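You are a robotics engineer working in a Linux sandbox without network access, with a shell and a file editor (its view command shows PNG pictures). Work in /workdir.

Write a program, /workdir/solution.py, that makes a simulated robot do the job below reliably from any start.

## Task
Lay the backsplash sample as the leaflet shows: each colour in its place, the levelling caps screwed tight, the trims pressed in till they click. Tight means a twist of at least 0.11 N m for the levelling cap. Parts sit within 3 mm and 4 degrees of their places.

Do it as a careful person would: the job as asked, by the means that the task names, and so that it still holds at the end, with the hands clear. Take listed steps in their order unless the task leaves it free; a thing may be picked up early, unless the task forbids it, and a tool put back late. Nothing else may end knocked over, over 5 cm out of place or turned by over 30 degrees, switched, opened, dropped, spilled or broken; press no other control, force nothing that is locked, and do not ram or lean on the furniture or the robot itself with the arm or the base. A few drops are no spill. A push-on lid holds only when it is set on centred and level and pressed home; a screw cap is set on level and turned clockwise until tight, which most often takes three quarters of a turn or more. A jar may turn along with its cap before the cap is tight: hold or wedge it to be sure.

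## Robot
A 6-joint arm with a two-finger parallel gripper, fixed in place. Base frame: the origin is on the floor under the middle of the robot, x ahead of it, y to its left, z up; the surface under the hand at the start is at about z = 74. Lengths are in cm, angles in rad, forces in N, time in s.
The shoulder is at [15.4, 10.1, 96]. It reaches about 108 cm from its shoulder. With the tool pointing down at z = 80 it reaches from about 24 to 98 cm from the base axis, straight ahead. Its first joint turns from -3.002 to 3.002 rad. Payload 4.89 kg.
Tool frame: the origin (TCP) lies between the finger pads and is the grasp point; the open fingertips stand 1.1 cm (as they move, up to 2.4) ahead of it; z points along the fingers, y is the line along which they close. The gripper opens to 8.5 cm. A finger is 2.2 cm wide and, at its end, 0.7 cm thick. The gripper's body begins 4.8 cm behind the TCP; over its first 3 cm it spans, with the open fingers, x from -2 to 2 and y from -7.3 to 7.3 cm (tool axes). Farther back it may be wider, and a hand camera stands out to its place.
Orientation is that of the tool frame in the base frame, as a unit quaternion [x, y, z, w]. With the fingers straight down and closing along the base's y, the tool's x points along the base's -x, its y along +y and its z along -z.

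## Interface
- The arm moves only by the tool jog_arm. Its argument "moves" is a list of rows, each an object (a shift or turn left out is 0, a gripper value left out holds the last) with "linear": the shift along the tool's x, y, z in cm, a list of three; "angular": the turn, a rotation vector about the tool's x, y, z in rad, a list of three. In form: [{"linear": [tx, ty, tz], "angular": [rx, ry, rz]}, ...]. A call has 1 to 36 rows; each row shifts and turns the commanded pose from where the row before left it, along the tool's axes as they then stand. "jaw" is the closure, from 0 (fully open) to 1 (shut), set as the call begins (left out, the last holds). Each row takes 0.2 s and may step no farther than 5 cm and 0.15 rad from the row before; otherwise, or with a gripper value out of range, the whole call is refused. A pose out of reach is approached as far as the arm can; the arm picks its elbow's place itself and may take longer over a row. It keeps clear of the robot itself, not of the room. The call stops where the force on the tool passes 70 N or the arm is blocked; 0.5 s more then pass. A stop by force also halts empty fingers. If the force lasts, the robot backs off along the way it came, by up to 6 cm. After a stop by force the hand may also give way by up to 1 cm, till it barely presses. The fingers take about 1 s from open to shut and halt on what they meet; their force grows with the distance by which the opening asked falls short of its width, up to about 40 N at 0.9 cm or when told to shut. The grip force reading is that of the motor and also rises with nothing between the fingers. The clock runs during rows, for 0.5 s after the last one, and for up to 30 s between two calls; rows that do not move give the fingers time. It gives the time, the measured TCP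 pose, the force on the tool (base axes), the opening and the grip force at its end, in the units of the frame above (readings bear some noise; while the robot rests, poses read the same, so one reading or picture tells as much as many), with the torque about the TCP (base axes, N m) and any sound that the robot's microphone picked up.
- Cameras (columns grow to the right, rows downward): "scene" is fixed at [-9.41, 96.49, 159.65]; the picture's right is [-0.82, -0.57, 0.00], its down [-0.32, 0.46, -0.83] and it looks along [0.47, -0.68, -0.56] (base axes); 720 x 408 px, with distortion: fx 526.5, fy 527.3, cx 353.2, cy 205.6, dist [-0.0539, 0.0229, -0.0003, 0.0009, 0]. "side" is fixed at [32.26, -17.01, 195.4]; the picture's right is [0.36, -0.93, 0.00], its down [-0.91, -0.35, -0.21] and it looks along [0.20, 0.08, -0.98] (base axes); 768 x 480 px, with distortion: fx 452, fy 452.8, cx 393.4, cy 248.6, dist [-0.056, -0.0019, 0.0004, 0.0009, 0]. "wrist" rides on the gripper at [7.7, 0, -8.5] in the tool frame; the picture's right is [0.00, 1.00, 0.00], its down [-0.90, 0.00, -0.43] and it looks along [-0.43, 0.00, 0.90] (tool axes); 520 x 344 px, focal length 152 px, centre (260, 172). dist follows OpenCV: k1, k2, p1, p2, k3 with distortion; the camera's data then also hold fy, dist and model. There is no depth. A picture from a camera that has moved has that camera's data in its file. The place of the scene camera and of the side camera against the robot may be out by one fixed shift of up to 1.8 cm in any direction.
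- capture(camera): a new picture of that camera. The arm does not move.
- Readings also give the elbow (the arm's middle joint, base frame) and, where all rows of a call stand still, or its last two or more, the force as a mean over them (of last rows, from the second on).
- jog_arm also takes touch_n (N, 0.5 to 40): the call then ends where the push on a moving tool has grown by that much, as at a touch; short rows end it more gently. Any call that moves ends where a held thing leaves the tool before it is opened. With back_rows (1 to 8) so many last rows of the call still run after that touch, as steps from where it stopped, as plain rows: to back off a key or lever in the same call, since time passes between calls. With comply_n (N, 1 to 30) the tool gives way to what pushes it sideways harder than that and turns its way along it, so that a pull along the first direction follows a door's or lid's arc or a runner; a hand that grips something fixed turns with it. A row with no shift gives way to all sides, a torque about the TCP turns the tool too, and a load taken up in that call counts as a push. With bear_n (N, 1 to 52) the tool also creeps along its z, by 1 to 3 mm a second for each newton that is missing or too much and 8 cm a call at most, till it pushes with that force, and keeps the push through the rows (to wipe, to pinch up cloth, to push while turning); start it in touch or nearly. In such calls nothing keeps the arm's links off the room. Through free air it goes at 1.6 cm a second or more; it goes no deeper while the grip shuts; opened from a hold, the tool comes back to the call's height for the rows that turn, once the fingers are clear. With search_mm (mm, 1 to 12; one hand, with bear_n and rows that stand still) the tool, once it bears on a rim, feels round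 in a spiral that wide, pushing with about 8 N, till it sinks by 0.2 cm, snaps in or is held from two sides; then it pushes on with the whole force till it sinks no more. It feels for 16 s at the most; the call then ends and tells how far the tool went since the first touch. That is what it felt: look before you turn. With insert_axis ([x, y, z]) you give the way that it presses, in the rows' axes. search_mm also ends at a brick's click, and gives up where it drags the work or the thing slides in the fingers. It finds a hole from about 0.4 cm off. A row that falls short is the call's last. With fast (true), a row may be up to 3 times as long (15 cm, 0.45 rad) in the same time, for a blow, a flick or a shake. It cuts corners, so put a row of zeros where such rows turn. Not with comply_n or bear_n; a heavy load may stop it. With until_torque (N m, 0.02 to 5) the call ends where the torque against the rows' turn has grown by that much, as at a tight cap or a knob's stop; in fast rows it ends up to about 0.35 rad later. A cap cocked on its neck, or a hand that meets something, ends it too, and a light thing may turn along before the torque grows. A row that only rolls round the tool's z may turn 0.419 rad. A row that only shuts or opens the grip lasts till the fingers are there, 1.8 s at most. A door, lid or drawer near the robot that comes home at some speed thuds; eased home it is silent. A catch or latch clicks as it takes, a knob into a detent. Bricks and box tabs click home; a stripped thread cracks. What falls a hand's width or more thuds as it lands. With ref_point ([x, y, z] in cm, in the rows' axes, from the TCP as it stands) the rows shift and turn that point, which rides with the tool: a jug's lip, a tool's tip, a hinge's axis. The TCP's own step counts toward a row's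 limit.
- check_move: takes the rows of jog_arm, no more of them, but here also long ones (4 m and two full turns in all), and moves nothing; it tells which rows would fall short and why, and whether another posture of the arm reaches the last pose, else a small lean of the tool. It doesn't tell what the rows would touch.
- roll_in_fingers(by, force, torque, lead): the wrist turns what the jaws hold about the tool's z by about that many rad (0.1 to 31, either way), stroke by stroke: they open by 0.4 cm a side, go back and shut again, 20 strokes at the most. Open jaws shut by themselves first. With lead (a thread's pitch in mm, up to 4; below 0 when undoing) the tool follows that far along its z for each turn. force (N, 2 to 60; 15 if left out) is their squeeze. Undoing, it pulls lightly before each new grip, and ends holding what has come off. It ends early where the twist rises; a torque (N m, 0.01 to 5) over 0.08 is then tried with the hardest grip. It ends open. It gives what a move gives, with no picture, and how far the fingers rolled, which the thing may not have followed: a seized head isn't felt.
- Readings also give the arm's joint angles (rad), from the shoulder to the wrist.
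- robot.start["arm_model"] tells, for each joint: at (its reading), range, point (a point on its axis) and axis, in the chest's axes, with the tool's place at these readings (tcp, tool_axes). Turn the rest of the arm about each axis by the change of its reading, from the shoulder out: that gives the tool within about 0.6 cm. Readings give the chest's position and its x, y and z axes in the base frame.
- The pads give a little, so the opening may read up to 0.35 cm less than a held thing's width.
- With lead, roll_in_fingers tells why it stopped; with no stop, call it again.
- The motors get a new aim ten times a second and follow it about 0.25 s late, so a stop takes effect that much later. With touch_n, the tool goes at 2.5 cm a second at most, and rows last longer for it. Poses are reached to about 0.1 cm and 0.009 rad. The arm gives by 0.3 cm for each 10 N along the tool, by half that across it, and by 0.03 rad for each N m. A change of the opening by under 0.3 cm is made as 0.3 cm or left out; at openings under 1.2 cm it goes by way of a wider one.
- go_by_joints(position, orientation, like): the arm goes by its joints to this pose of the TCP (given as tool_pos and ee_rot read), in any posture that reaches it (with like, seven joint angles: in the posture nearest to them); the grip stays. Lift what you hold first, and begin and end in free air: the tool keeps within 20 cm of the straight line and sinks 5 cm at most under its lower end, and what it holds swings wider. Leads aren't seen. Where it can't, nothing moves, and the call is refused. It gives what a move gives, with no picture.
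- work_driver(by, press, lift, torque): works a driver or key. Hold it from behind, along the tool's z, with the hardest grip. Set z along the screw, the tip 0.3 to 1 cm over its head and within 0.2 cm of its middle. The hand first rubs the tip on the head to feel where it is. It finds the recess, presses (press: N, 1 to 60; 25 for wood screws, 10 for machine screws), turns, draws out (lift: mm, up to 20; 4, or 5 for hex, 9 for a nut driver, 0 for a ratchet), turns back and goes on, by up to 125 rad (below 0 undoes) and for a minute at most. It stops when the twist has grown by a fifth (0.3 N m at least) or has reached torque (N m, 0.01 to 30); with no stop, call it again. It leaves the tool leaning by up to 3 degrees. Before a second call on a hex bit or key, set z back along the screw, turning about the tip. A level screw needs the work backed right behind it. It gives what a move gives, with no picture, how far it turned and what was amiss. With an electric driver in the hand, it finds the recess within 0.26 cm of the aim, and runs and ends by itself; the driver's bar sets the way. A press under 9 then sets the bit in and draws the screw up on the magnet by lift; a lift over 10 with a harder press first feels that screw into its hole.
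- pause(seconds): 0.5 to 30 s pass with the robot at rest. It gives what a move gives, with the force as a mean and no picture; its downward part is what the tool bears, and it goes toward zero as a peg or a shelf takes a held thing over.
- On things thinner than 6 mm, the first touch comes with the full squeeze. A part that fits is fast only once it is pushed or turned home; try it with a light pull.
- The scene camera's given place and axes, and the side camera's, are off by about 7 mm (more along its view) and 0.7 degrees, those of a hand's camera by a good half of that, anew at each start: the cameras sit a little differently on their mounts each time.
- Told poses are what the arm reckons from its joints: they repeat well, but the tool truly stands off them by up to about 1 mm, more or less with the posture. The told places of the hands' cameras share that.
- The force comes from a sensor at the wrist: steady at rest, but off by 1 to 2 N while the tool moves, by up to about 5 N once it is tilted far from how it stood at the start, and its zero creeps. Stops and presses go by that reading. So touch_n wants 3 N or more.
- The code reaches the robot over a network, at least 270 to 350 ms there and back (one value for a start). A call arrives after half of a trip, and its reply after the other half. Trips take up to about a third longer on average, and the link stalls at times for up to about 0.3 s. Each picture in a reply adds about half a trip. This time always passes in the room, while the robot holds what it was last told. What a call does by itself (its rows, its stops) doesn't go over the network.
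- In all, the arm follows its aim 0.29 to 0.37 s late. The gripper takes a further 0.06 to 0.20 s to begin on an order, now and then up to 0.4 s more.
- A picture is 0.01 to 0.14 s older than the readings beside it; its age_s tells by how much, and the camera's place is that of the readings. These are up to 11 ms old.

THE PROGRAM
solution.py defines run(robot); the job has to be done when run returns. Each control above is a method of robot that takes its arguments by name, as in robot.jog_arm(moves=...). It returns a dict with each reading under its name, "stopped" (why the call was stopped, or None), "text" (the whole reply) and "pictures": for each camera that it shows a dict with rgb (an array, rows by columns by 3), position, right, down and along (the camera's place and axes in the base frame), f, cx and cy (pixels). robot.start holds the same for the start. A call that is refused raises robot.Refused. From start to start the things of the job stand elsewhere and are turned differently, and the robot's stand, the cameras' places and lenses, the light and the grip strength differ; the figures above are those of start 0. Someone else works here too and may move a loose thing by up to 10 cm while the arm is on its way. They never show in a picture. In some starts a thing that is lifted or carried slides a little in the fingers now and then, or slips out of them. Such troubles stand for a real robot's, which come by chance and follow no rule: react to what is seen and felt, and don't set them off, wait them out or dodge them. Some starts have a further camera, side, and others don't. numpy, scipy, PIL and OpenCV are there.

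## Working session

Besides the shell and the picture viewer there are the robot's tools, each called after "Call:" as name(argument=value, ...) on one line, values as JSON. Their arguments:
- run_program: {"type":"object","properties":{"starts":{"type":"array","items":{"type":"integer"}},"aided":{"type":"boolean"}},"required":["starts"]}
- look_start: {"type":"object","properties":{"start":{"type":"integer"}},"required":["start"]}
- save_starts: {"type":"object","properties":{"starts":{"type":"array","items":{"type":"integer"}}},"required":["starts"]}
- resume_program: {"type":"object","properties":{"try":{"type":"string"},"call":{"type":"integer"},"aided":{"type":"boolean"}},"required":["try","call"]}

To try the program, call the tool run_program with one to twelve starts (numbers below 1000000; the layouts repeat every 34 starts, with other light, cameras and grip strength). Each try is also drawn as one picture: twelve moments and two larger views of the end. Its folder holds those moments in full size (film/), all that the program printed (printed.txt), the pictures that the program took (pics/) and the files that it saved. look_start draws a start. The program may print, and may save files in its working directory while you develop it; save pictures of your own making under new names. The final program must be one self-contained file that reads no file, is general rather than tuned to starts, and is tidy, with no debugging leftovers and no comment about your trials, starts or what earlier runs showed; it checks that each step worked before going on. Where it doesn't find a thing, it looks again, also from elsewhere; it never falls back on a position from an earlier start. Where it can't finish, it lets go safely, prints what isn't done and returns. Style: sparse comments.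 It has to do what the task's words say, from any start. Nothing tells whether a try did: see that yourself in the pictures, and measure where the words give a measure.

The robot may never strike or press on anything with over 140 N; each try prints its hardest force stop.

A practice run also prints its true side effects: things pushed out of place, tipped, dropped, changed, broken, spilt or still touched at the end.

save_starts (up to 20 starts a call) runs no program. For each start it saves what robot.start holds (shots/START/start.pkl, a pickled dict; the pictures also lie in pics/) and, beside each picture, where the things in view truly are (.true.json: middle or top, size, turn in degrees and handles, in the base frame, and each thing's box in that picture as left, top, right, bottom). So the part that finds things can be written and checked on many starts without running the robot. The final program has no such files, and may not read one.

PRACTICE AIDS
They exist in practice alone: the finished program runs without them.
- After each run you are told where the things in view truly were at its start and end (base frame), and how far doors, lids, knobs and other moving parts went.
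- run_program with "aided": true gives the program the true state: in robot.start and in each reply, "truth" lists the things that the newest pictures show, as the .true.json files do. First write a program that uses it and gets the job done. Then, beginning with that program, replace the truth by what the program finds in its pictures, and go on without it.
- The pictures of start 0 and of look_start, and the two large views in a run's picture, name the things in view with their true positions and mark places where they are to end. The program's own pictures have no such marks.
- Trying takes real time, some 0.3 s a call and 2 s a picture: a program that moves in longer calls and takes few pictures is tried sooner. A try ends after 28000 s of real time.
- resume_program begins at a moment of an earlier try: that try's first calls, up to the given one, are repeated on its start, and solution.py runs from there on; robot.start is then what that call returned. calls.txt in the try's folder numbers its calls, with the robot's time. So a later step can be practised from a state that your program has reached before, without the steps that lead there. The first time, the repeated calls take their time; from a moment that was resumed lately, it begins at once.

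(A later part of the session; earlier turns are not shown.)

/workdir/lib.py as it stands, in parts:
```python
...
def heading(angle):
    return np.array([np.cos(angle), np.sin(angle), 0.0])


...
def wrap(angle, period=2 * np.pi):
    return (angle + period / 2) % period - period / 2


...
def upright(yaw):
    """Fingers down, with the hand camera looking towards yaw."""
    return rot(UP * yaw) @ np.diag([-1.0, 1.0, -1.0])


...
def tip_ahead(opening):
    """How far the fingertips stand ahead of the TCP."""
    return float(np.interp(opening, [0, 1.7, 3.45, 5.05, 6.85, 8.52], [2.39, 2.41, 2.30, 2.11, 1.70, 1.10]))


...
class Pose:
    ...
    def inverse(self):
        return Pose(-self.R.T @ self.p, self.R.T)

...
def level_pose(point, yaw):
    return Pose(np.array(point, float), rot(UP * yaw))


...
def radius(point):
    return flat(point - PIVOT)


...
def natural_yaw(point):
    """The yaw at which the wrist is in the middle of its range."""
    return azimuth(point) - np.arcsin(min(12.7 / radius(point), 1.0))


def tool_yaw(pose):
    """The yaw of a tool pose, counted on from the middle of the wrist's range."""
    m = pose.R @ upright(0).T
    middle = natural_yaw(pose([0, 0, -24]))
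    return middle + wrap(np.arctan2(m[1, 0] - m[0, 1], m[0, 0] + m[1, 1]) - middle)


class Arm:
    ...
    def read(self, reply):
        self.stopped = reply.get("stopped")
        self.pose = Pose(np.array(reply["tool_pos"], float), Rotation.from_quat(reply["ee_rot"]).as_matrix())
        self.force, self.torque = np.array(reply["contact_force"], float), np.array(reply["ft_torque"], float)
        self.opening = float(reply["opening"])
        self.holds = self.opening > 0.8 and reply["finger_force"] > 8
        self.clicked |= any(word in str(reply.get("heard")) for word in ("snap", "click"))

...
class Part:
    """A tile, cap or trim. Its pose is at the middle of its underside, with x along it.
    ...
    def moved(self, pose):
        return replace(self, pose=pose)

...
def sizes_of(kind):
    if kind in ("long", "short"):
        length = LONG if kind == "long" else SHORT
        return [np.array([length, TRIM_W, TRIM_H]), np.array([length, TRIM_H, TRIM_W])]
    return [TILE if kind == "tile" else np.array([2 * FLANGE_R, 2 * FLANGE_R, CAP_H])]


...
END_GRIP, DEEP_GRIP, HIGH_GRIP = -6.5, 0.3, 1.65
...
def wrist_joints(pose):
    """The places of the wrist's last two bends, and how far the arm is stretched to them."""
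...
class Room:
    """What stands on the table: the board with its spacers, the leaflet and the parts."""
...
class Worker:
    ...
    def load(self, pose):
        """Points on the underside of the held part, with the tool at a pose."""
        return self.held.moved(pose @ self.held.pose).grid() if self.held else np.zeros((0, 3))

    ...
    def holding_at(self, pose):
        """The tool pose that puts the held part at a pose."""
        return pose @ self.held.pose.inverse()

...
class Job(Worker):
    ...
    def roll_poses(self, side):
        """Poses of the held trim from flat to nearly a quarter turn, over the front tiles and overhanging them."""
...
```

View /workdir/v/s.png

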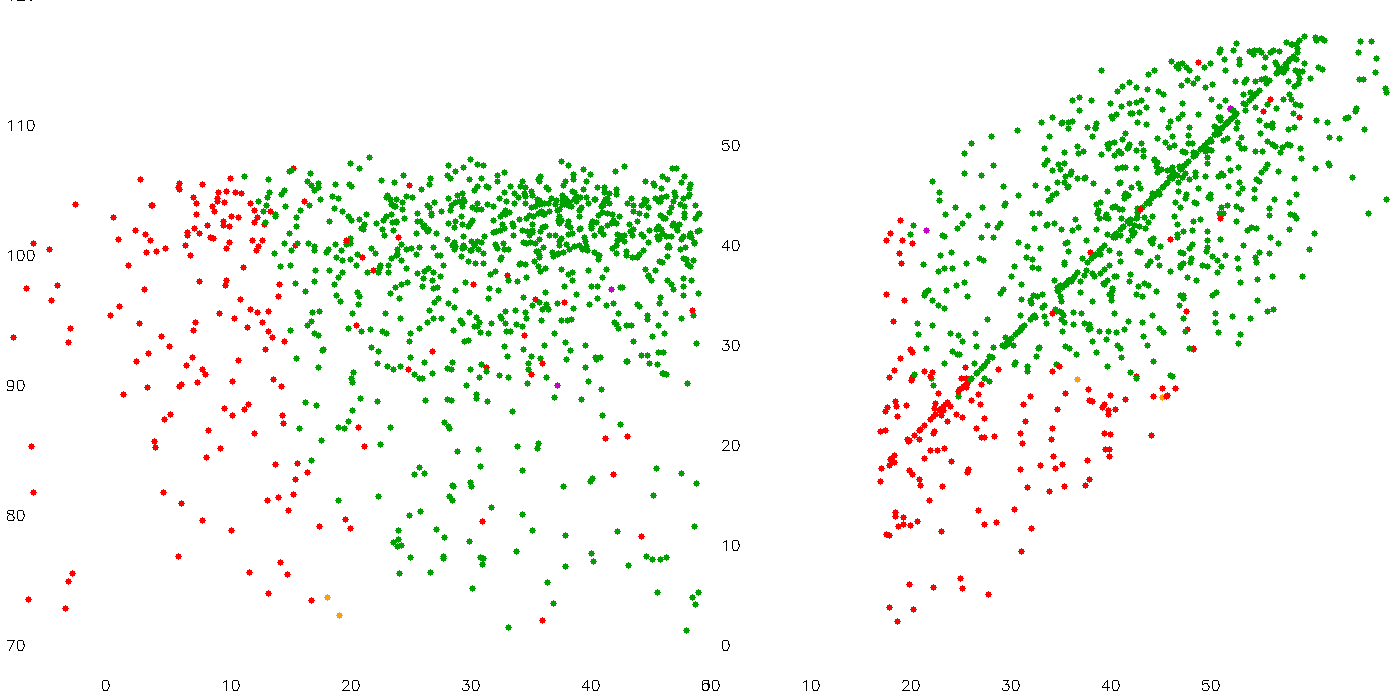

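```bash
cd /workdir && cat >> k22.py <<'E'
print()
for r,t in zip(rows,D):
    if r[0]!='ok' and r[8] and r[2]>27.5:
        pose=Pose(t[0],t[1])
        print(np.round(r[1:8]+r[9:],2).tolist(), 'rel_tow %.2f'%wrap(t[3]-tool_yaw(pose)), t[4], t[-1][17:110])
E
python3 k22.py | tail -45
```

```text
   1.4000e+00  1.0000e+00  1.3300e+00  1.3800e+00]]
the arm would meet the robot's body 131 
 [[ 21.09   4.03  -9.95  72.23   3.41  -2.83   0.     1.    -1.27  -1.3 ]
 [ 21.38  13.32  -2.78  76.32   5.34  -2.39   0.     1.    -1.12  -0.75]
 [ 28.44  24.04  10.96  94.02  14.09   0.2    0.88   1.     0.     0.19]
 [ 54.2   52.87  42.48 104.46  44.23   2.32   1.32   1.     1.04   1.11]
 [ 82.58  87.37  78.77 106.3   78.9    2.72   1.38   1.     1.27   1.34]]
joint 4 at its end  2 
 [[ 3.776e+01  2.529e+01  1.899e+01  7.262e+01  2.902e+01 -1.650e+00
   1.280e+00  1.000e+00 -9.300e-01  1.170e+00]
 [ 3.819e+01  2.537e+01  1.904e+01  7.269e+01  2.910e+01 -1.540e+00
   1.280e+00  1.000e+00 -8.900e-01  1.170e+00]
 [ 4.203e+01  2.615e+01  1.946e+01  7.334e+01  2.987e+01 -5.200e-01
   1.310e+00  1.000e+00 -5.000e-01  1.220e+00]
 [ 4.586e+01  2.693e+01  1.988e+01  7.399e+01  3.063e+01  4.900e-01
   1.330e+00  1.000e+00 -1.200e-01  1.270e+00]
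 [ 4.629e+01  2.702e+01  1.992e+01  7.406e+01  3.072e+01  6.000e-01
   1.330e+00  1.000e+00 -7.000e-02  1.280e+00]]
{'ok': (0, 160, 0), "the arm would meet the robot's body": (0, 0, 255), 'joint 3 at its end ': (255, 0, 0), 'joint 4 at its end ': (0, 160, 255), 'joint 6 at its end ': (200, 0, 200), 'joint 3, 6 at its end ': (0, 0, 0)}

[82.58, 87.37, 78.77, 91.46, 78.9, -0.19, 1.34, -1.27, -0.7] rel_tow -1.57 13  row 12, 13 (row 12: the arm would meet the robot's body; short by 0.7 cm and 0.157 rad; no c
[23.27, 27.72, 21.4, 94.99, 21.42, 2.68, 1.27, 0.44, -1.24] rel_tow 0.00 12  row 7, 8, 9, 10, 11, 12 (row 7: the arm would meet the robot's body; short by 1.1 cm and 0.2
[62.4, 61.89, 50.65, 84.69, 51.9, 1.61, 1.24, -1.24, 0.13] rel_tow -3.14 14  row 13, 14 (row 13: the arm would meet the robot's body; short by 1.3 cm and 0.227 rad; no c
[57.04, 55.09, 43.92, 86.41, 44.96, 1.7, 1.12, -1.1, 0.25] rel_tow 3.14 16  row 15, 16 (row 15: the arm would meet the robot's body; short by 0.7 cm and 0.105 rad; no c
[22.48, 27.86, 14.91, 97.17, 14.96, -0.16, 0.77, -0.75, -0.15] rel_tow -1.57 10  row 8, 9, 10 (row 8: the arm would meet the robot's body; short by 0.6 cm and 0.07 rad; no c
[48.8, 32.01, 20.86, 79.35, 26.69, -0.16, 1.31, 1.27, 0.55] rel_tow 1.57 11  row 11 (row 11: the arm would meet the robot's body; short by 5.0 cm and 0.0 rad; no clear p
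[47.06, 41.06, 31.87, 79.89, 35.71, 1.88, 1.26, -1.14, 0.77] rel_tow -3.14 17  row 16, 17 (row 16: the arm would meet the robot's body; short by 0.3 cm and 0.052 rad; no c
[56.36, 53.81, 42.79, 83.53, 44.57, 1.72, 1.14, -1.11, 0.32] rel_tow -3.14 15  row 14, 15 (row 14: the arm would meet the robot's body; short by 0.9 cm and 0.122 rad; no c
[35.23, 27.81, 14.95, 98.14, 15.1, 0.95, 0.34, 0.28, 0.2] rel_tow 0.00 7  row 7 (row 7: the arm would meet the robot's body; short by 1.4 cm and 0.0 rad; no clear pos
[21.25, 40.64, 35.94, 91.18, 36.26, -0.84, 1.37, -0.72, -1.3] rel_tow -1.57 12  row 5 (row 5: the arm would meet the robot's body; short by 0.6 cm and 0.0 rad; another post
[52.04, 43.17, 36.9, 72.23, 43.89, 2.01, 1.37, -1.09, 1.12] rel_tow -3.14 15  row 14, 15 (row 14: the arm would meet the robot's body; short by 0.5 cm and 0.087 rad; no c
[57.1, 52.45, 42.16, 86.24, 43.28, -1.32, 1.15, -1.08, 0.51] rel_tow 0.00 10  row 9, 10 (row 9: the arm would meet the robot's body; short by 0.2 cm and 0.07 rad; no clea
[59.99, 53.29, 45.14, 78.7, 48.35, -1.24, 1.29, -1.14, 0.85] rel_tow 0.00 13  row 12, 13 (row 12: the arm would meet the robot's body; short by 0.4 cm and 0.105 rad; no c
[44.07, 44.04, 32.21, 91.7, 32.49, 1.62, 1.08, -1.08, 0.09] rel_tow -3.14 14  row 13, 14 (row 13: the arm would meet the robot's body; short by 0.2 cm and 0.052 rad; no c
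[39.09, 39.8, 27.72, 92.92, 27.89, -1.55, 1.05, -1.05, 0.04] rel_tow 0.00 10  row 10 (row 10: the arm would meet the robot's body; short by 4.7 cm and 0.017 rad; no clear
[49.86, 58.74, 49.39, 96.13, 49.39, -0.38, 1.12, -0.99, -0.65] rel_tow -1.57 8  row 8 (row 8: the arm would meet the robot's body; short by 4.9 cm and 0.017 rad; no clear p
[35.94, 28.37, 18.26, 79.48, 24.62, 2.04, 1.15, -0.95, 0.78] rel_tow -3.14 18  row 17, 18 (row 17: the arm would meet the robot's body; short by 0.5 cm and 0.07 rad; no cl
[29.89, 28.09, 15.37, 93.72, 15.54, -1.26, 0.69, -0.65, 0.25] rel_tow 0.00 10  row 10 (row 10: the arm would meet the robot's body; short by 4.8 cm and 0.0 rad; another po
[49.32, 30.1, 20.42, 80.05, 25.91, 1.18, 1.22, 1.05, 0.81] rel_tow -0.00 8  row 8 (row 8: the arm would meet the robot's body; short by 4.1 cm and 0.0 rad; no clear pos
[75.97, 73.56, 62.88, 83.66, 64.08, -1.44, 1.16, -1.14, 0.29] rel_tow 0.00 11  row 10, 11 (row 10: the arm would meet the robot's body; short by 1.1 cm and 0.157 rad; no c
[26.57, 28.23, 15.25, 88.05, 17.19, -0.03, 1.23, -1.23, -0.08] rel_tow -1.57 10  row 7, 8, 9, 10 (row 7: the arm would meet the robot's body; short by 1.0 cm and 0.209 rad; 
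[35.21, 33.62, 21.53, 87.08, 23.31, -1.44, 1.16, -1.14, 0.29] rel_tow 0.00 10  row 9, 10 (row 9: the arm would meet the robot's body; short by 0.4 cm and 0.105 rad; no cle
[21.09, 30.06, 21.86, 100.23, 22.26, -1.91, 1.03, 0.29, -1.0] rel_tow -1.57 18  row 14, 15, 16, 17, 18 (row 14: the arm would meet the robot's body; short by 0.7 cm and 0.1
[21.2, 29.71, 22.82, 99.18, 23.04, -1.92, 1.18, 0.32, -1.15] rel_tow -1.57 20  row 16, 17, 18, 19, 20 (row 16: the arm would meet the robot's body; short by 0.5 cm and 0.1
[48.68, 33.89, 22.01, 85.62, 24.33, 1.35, 1.02, 0.98, 0.34] rel_tow 0.00 10  row 10 (row 10: the arm would meet the robot's body; short by 0.9 cm and 0.0 rad; no clear p
```

```bash
cd /workdir && cat > k23.py <<'E'
exec(open('k22.py').read().split('print(collections')[0])
S=sorted([r for r in rows if r[9]<-0.85 and r[2]>31 and r[1]>24 and r[8]], key=lambda r:r[9])
for r in S: print(r[0][:6], 'side %.2f inpl %.2f turn %.2f rw %.0f bz %.0f'%(r[9],r[10],r[6],r[2],r[4]))
E
python3 k23.py | head -60; python3 -c "
import json;b=json.load(open('/workdir/boards.json'));print(type(b), list(b.items())[:2] if isinstance(b,dict) else b[:2])"; grep -h "rolled" runs/036_*/log.txt | awk '{print $2}' | sort | uniq -c
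```

```text
ok side -1.33 inpl -0.46 turn -0.11 rw 40 bz 87
ok side -1.33 inpl -0.27 turn -0.07 rw 48 bz 85
ok side -1.32 inpl 0.71 turn 0.16 rw 56 bz 74
the ar side -1.27 inpl -0.70 turn -0.19 rw 87 bz 91
ok side -1.25 inpl -0.92 turn 1.32 rw 55 bz 94
the ar side -1.24 inpl 0.13 turn 1.61 rw 62 bz 85
ok side -1.23 inpl 0.23 turn 0.08 rw 47 bz 84
ok side -1.20 inpl 1.03 turn 0.32 rw 39 bz 77
ok side -1.18 inpl -0.48 turn 1.38 rw 70 bz 94
ok side -1.17 inpl -1.00 turn 1.23 rw 65 bz 90
ok side -1.15 inpl 0.42 turn 0.18 rw 47 bz 86
the ar side -1.14 inpl 0.85 turn -1.24 rw 53 bz 79
the ar side -1.14 inpl 0.29 turn -1.44 rw 34 bz 87
ok side -1.14 inpl 0.20 turn 0.09 rw 43 bz 85
ok side -1.14 inpl -0.42 turn -0.19 rw 63 bz 93
the ar side -1.14 inpl 0.77 turn 1.88 rw 41 bz 80
the ar side -1.14 inpl 0.29 turn -1.44 rw 74 bz 84
ok side -1.13 inpl -1.15 turn 1.17 rw 70 bz 92
ok side -1.13 inpl -0.44 turn -1.77 rw 63 bz 91
the ar side -1.11 inpl 0.32 turn 1.72 rw 54 bz 84
the ar side -1.10 inpl 0.25 turn 1.70 rw 55 bz 86
ok side -1.09 inpl -0.69 turn 1.25 rw 75 bz 95
the ar side -1.09 inpl 1.12 turn 2.01 rw 43 bz 72
the ar side -1.08 inpl 0.51 turn -1.32 rw 52 bz 86
the ar side -1.08 inpl 0.09 turn 1.62 rw 44 bz 92
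ok side -1.07 inpl -0.17 turn 1.48 rw 44 bz 92
ok side -1.07 inpl -0.42 turn -0.22 rw 39 bz 91
ok side -1.07 inpl -0.92 turn -1.99 rw 68 bz 92
ok side -1.06 inpl -0.05 turn -0.03 rw 81 bz 90
the ar side -1.05 inpl 0.04 turn -1.55 rw 40 bz 93
ok side -1.04 inpl -0.03 turn -1.59 rw 61 bz 93
ok side -1.04 inpl -1.05 turn -2.05 rw 58 bz 95
ok side -1.04 inpl 1.10 turn 2.06 rw 53 bz 77
ok side -1.02 inpl -0.16 turn -1.67 rw 45 bz 95
ok side -1.01 inpl 0.84 turn 0.43 rw 34 bz 78
ok side -1.01 inpl 0.71 turn -2.75 rw 50 bz 83
ok side -1.01 inpl -1.23 turn -0.54 rw 81 bz 95
ok side -1.00 inpl 1.01 turn 2.07 rw 50 bz 79
ok side -1.00 inpl 0.48 turn -1.28 rw 52 bz 88
ok side -1.00 inpl 1.19 turn 0.54 rw 40 bz 72
ok side -0.99 inpl 0.09 turn 0.06 rw 49 bz 89
the ar side -0.99 inpl -0.65 turn -0.38 rw 59 bz 96
ok side -0.99 inpl -1.16 turn -2.11 rw 41 bz 93
ok side -0.99 inpl -0.50 turn -0.31 rw 76 bz 97
ok side -0.98 inpl 0.05 turn -1.54 rw 68 bz 93
ok side -0.98 inpl 0.70 turn -2.74 rw 77 bz 82
ok side -0.98 inpl 0.74 turn 2.00 rw 36 bz 81
ok side -0.98 inpl 0.87 turn 2.04 rw 47 bz 83
ok side -0.97 inpl -0.31 turn -0.20 rw 36 bz 96
ok side -0.97 inpl 0.30 turn -1.37 rw 51 bz 89
ok side -0.97 inpl -0.81 turn -2.03 rw 63 bz 95
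ok side -0.97 inpl -0.04 turn -0.03 rw 44 bz 91
ok side -0.96 inpl 0.41 turn -1.30 rw 41 bz 85
ok side -0.94 inpl 0.75 turn -1.11 rw 44 bz 80
ok side -0.94 inpl -0.24 turn -0.17 rw 81 bz 96
ok side -0.93 inpl 1.16 turn 0.60 rw 37 bz 75
ok side -0.93 inpl 0.85 turn 2.08 rw 58 bz 83
ok side -0.92 inpl 0.01 turn 0.01 rw 57 bz 95
ok side -0.91 inpl -0.13 turn -1.67 rw 86 bz 97
ok side -0.90 inpl 0.93 turn -2.57 rw 32 bz 82
<class 'dict'> [('0', [61.9, -9.7, -1.5707963267948966]), ('1', [61.6, 10.7, -1.5707963267948966])]
     27 -1
      1 1
```

```bash
cd /workdir && grep -H "rolled" runs/0{27,28,35,36,37}_*/log.txt | awk '{print $1,$2,$3}' | grep -v "rolled -1"; cat > k24.py <<'E'
import json, numpy as np
from lib import *
B=json.load(open('boards.json'))
class J(Job):
    def __init__(s): pass
for k,(x,y,yaw) in B.items():
    j=J(); j.room=Room(level_pose([x,y,76],yaw)); out=[]
    trim=Part('short',sizes_of('short')[1],level_pose([0,0,0],0))
    tool=Pose(np.array([END_GRIP,0,0.3+tip_ahead(2.5)]),upright(0))
    j.held=trim.moved(tool.inverse()@trim.pose)
    for side in (-1,1):
        pose=j.holding_at(j.roll_poses(side)[-1]); w=pose([0,0,-24.2]); yy=natural_yaw(w); z=pose.R[:,2]
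        out.append('side %.2f inpl %.2f turn %.2f rw %.0f bz %.0f'%(np.arcsin(z@heading(yy+np.pi/2)),np.arctan2(z@heading(yy),-z[2]),tool_yaw(pose)-yy,radius(w),wrist_joints(pose)[0][1][2]))
    print(k,round(x),round(y),round(yaw,2),' | '.join(out))
E
python3 k24.py
```

```text
runs/027_start13/log.txt:rolled 1 0.03
runs/027_start17/log.txt:rolled 1 -0.04
runs/027_start17/log.txt:rolled 1 -0.03
runs/027_start17/log.txt:rolled 1 -0.0
runs/027_start24/log.txt:rolled 1 0.0
runs/027_start29/log.txt:rolled 1 -0.03
runs/028_start113/log.txt:rolled 1 -0.03
runs/028_start113/log.txt:rolled 1 -0.07
runs/028_start113/log.txt:rolled 1 -0.04
runs/028_start113/log.txt:rolled 1 0.01
runs/028_start118/log.txt:rolled 1 -0.03
runs/028_start118/log.txt:rolled 1 -0.06
runs/028_start118/log.txt:rolled 1 0.02
runs/035_start109/log.txt:rolled 1 -0.05
runs/035_start125/log.txt:rolled 1 -0.03
runs/035_start125/log.txt:rolled 1 -0.03
runs/035_start125/log.txt:rolled 1 -0.01
runs/036_start169/log.txt:rolled 1 -0.09
runs/037_start171/log.txt:rolled 1 -0.07
runs/037_start171/log.txt:rolled 1 -0.06
runs/037_start171/log.txt:rolled 1 -0.13
runs/037_start171/log.txt:rolled 1 -0.06
runs/037_start172/log.txt:rolled 1 -0.07
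runs/037_start172/log.txt:rolled 1 -0.05
runs/037_start172/log.txt:rolled 1 -0.09
runs/037_start172/log.txt:rolled 1 -0.03
runs/037_start183/log.txt:rolled 1 -0.06
runs/037_start183/log.txt:rolled 1 -0.07
runs/037_start183/log.txt:rolled 1 0.26
runs/037_start187/log.txt:rolled 1 -0.08
runs/037_start187/log.txt:rolled 1 -0.11
runs/037_start187/log.txt:rolled 1 -0.06
runs/037_start202/log.txt:rolled 1 -0.01
0 62 -10 -1.57 side -1.12 inpl -0.67 turn -0.29 rw 51 bz 95 | side 0.53 inpl -1.16 turn 1.01 rw 63 bz 98
1 62 11 -1.57 side -0.87 inpl -1.01 turn -0.62 rw 64 bz 97 | side 0.73 inpl -1.09 turn 0.78 rw 50 bz 97
2 44 44 -0.79 side -0.96 inpl -0.93 turn -0.51 rw 61 bz 97 | side 0.68 inpl -1.11 turn 0.83 rw 56 bz 98
3 43 44 -0.79 side -0.95 inpl -0.95 turn -0.53 rw 61 bz 97 | side 0.68 inpl -1.11 turn 0.84 rw 55 bz 98
4 72 21 -1.57 side -0.85 inpl -1.03 turn -0.65 rw 78 bz 97 | side 0.97 inpl -0.93 turn 0.51 rw 56 bz 97
5 62 30 -1.57 side -0.70 inpl -1.11 turn -0.82 rw 79 bz 98 | side 1.02 inpl -0.85 turn 0.43 rw 45 bz 96
6 63 21 -1.57 side -0.78 inpl -1.07 turn -0.73 rw 73 bz 97 | side 0.90 inpl -0.99 turn 0.59 rw 47 bz 97
7 68 25 -1.57 side -0.78 inpl -1.07 turn -0.73 rw 79 bz 97 | side 1.00 inpl -0.89 turn 0.47 rw 51 bz 96
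8 36 51 -0.79 side -0.84 inpl -1.03 turn -0.66 rw 68 bz 97 | side 0.80 inpl -1.06 turn 0.70 rw 50 bz 97
9 64 11 -1.57 side -0.88 inpl -1.00 turn -0.61 rw 66 bz 97 | side 0.76 inpl -1.08 turn 0.75 rw 52 bz 97
10 62 12 -1.57 side -0.86 inpl -1.02 turn -0.63 rw 65 bz 97 | side 0.74 inpl -1.09 turn 0.77 rw 50 bz 97
11 64 28 -1.57 side -0.72 inpl -1.10 turn -0.79 rw 79 bz 97 | side 1.01 inpl -0.87 turn 0.45 rw 46 bz 96
12 62 20 -1.57 side -0.78 inpl -1.07 turn -0.73 rw 71 bz 97 | side 0.87 inpl -1.01 turn 0.62 rw 47 bz 97
13 64 20 -1.57 side -0.80 inpl -1.06 turn -0.71 rw 73 bz 97 | side 0.89 inpl -1.00 turn 0.60 rw 49 bz 97
14 57 -38 -2.36 side -0.94 inpl -0.96 turn -0.54 rw 69 bz 97 | side 0.80 inpl -1.06 turn 0.70 rw 58 bz 97
15 65 8 -1.57 side -0.92 inpl -0.97 turn -0.56 rw 64 bz 97 | side 0.74 inpl -1.09 turn 0.77 rw 55 bz 97
16 43 44 -0.79 side -0.95 inpl -0.94 turn -0.52 rw 61 bz 97 | side 0.69 inpl -1.11 turn 0.83 rw 55 bz 98
17 62 10 -1.57 side -0.88 inpl -1.01 turn -0.61 rw 64 bz 97 | side 0.73 inpl -1.09 turn 0.78 rw 51 bz 97
18 63 27 -1.57 side -0.73 inpl -1.09 turn -0.78 rw 77 bz 97 | side 0.98 inpl -0.91 turn 0.48 rw 46 bz 96
19 62 24 -1.57 side -0.75 inpl -1.09 turn -0.76 rw 74 bz 97 | side 0.92 inpl -0.97 turn 0.56 rw 46 bz 97
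20 44 45 -0.79 side -0.95 inpl -0.94 turn -0.52 rw 62 bz 97 | side 0.69 inpl -1.11 turn 0.82 rw 56 bz 98
21 64 11 -1.57 side -0.88 inpl -1.00 turn -0.61 rw 66 bz 97 | side 0.77 inpl -1.08 turn 0.74 rw 52 bz 97
22 62 9 -1.57 side -0.89 inpl -0.99 turn -0.59 rw 63 bz 97 | side 0.71 inpl -1.10 turn 0.80 rw 52 bz 97
23 72 14 -1.57 side -0.91 inpl -0.98 turn -0.57 rw 73 bz 97 | side 0.88 inpl -1.01 turn 0.61 rw 58 bz 97
24 64 10 -1.57 side -0.89 inpl -0.99 turn -0.59 rw 66 bz 97 | side 0.76 inpl -1.08 turn 0.75 rw 53 bz 97
25 44 43 -0.79 side -0.97 inpl -0.92 turn -0.50 rw 60 bz 97 | side 0.67 inpl -1.12 turn 0.85 rw 56 bz 98
26 44 44 -0.79 side -0.96 inpl -0.93 turn -0.51 rw 61 bz 97 | side 0.68 inpl -1.12 turn 0.84 rw 56 bz 98
27 62 10 -1.57 side -0.88 inpl -1.00 turn -0.61 rw 64 bz 97 | side 0.73 inpl -1.09 turn 0.78 rw 51 bz 97
28 64 21 -1.57 side -0.79 inpl -1.07 turn -0.72 rw 73 bz 97 | side 0.89 inpl -1.00 turn 0.60 rw 48 bz 97
29 63 2 -1.57 side -0.98 inpl -0.91 turn -0.48 rw 59 bz 96 | side 0.65 inpl -1.13 turn 0.87 rw 57 bz 98
30 64 10 -1.57 side -0.89 inpl -1.00 turn -0.60 rw 65 bz 97 | side 0.75 inpl -1.08 turn 0.76 rw 53 bz 97
31 62 15 -1.57 side -0.83 inpl -1.04 turn -0.67 rw 68 bz 97 | side 0.80 inpl -1.06 turn 0.70 rw 49 bz 97
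32 62 10 -1.57 side -0.89 inpl -1.00 turn -0.60 rw 63 bz 97 | side 0.72 inpl -1.10 turn 0.79 rw 51 bz 97
33 62 8 -1.57 side -0.91 inpl -0.98 turn -0.58 rw 62 bz 97 | side 0.71 inpl -1.10 turn 0.81 rw 53 bz 97
```

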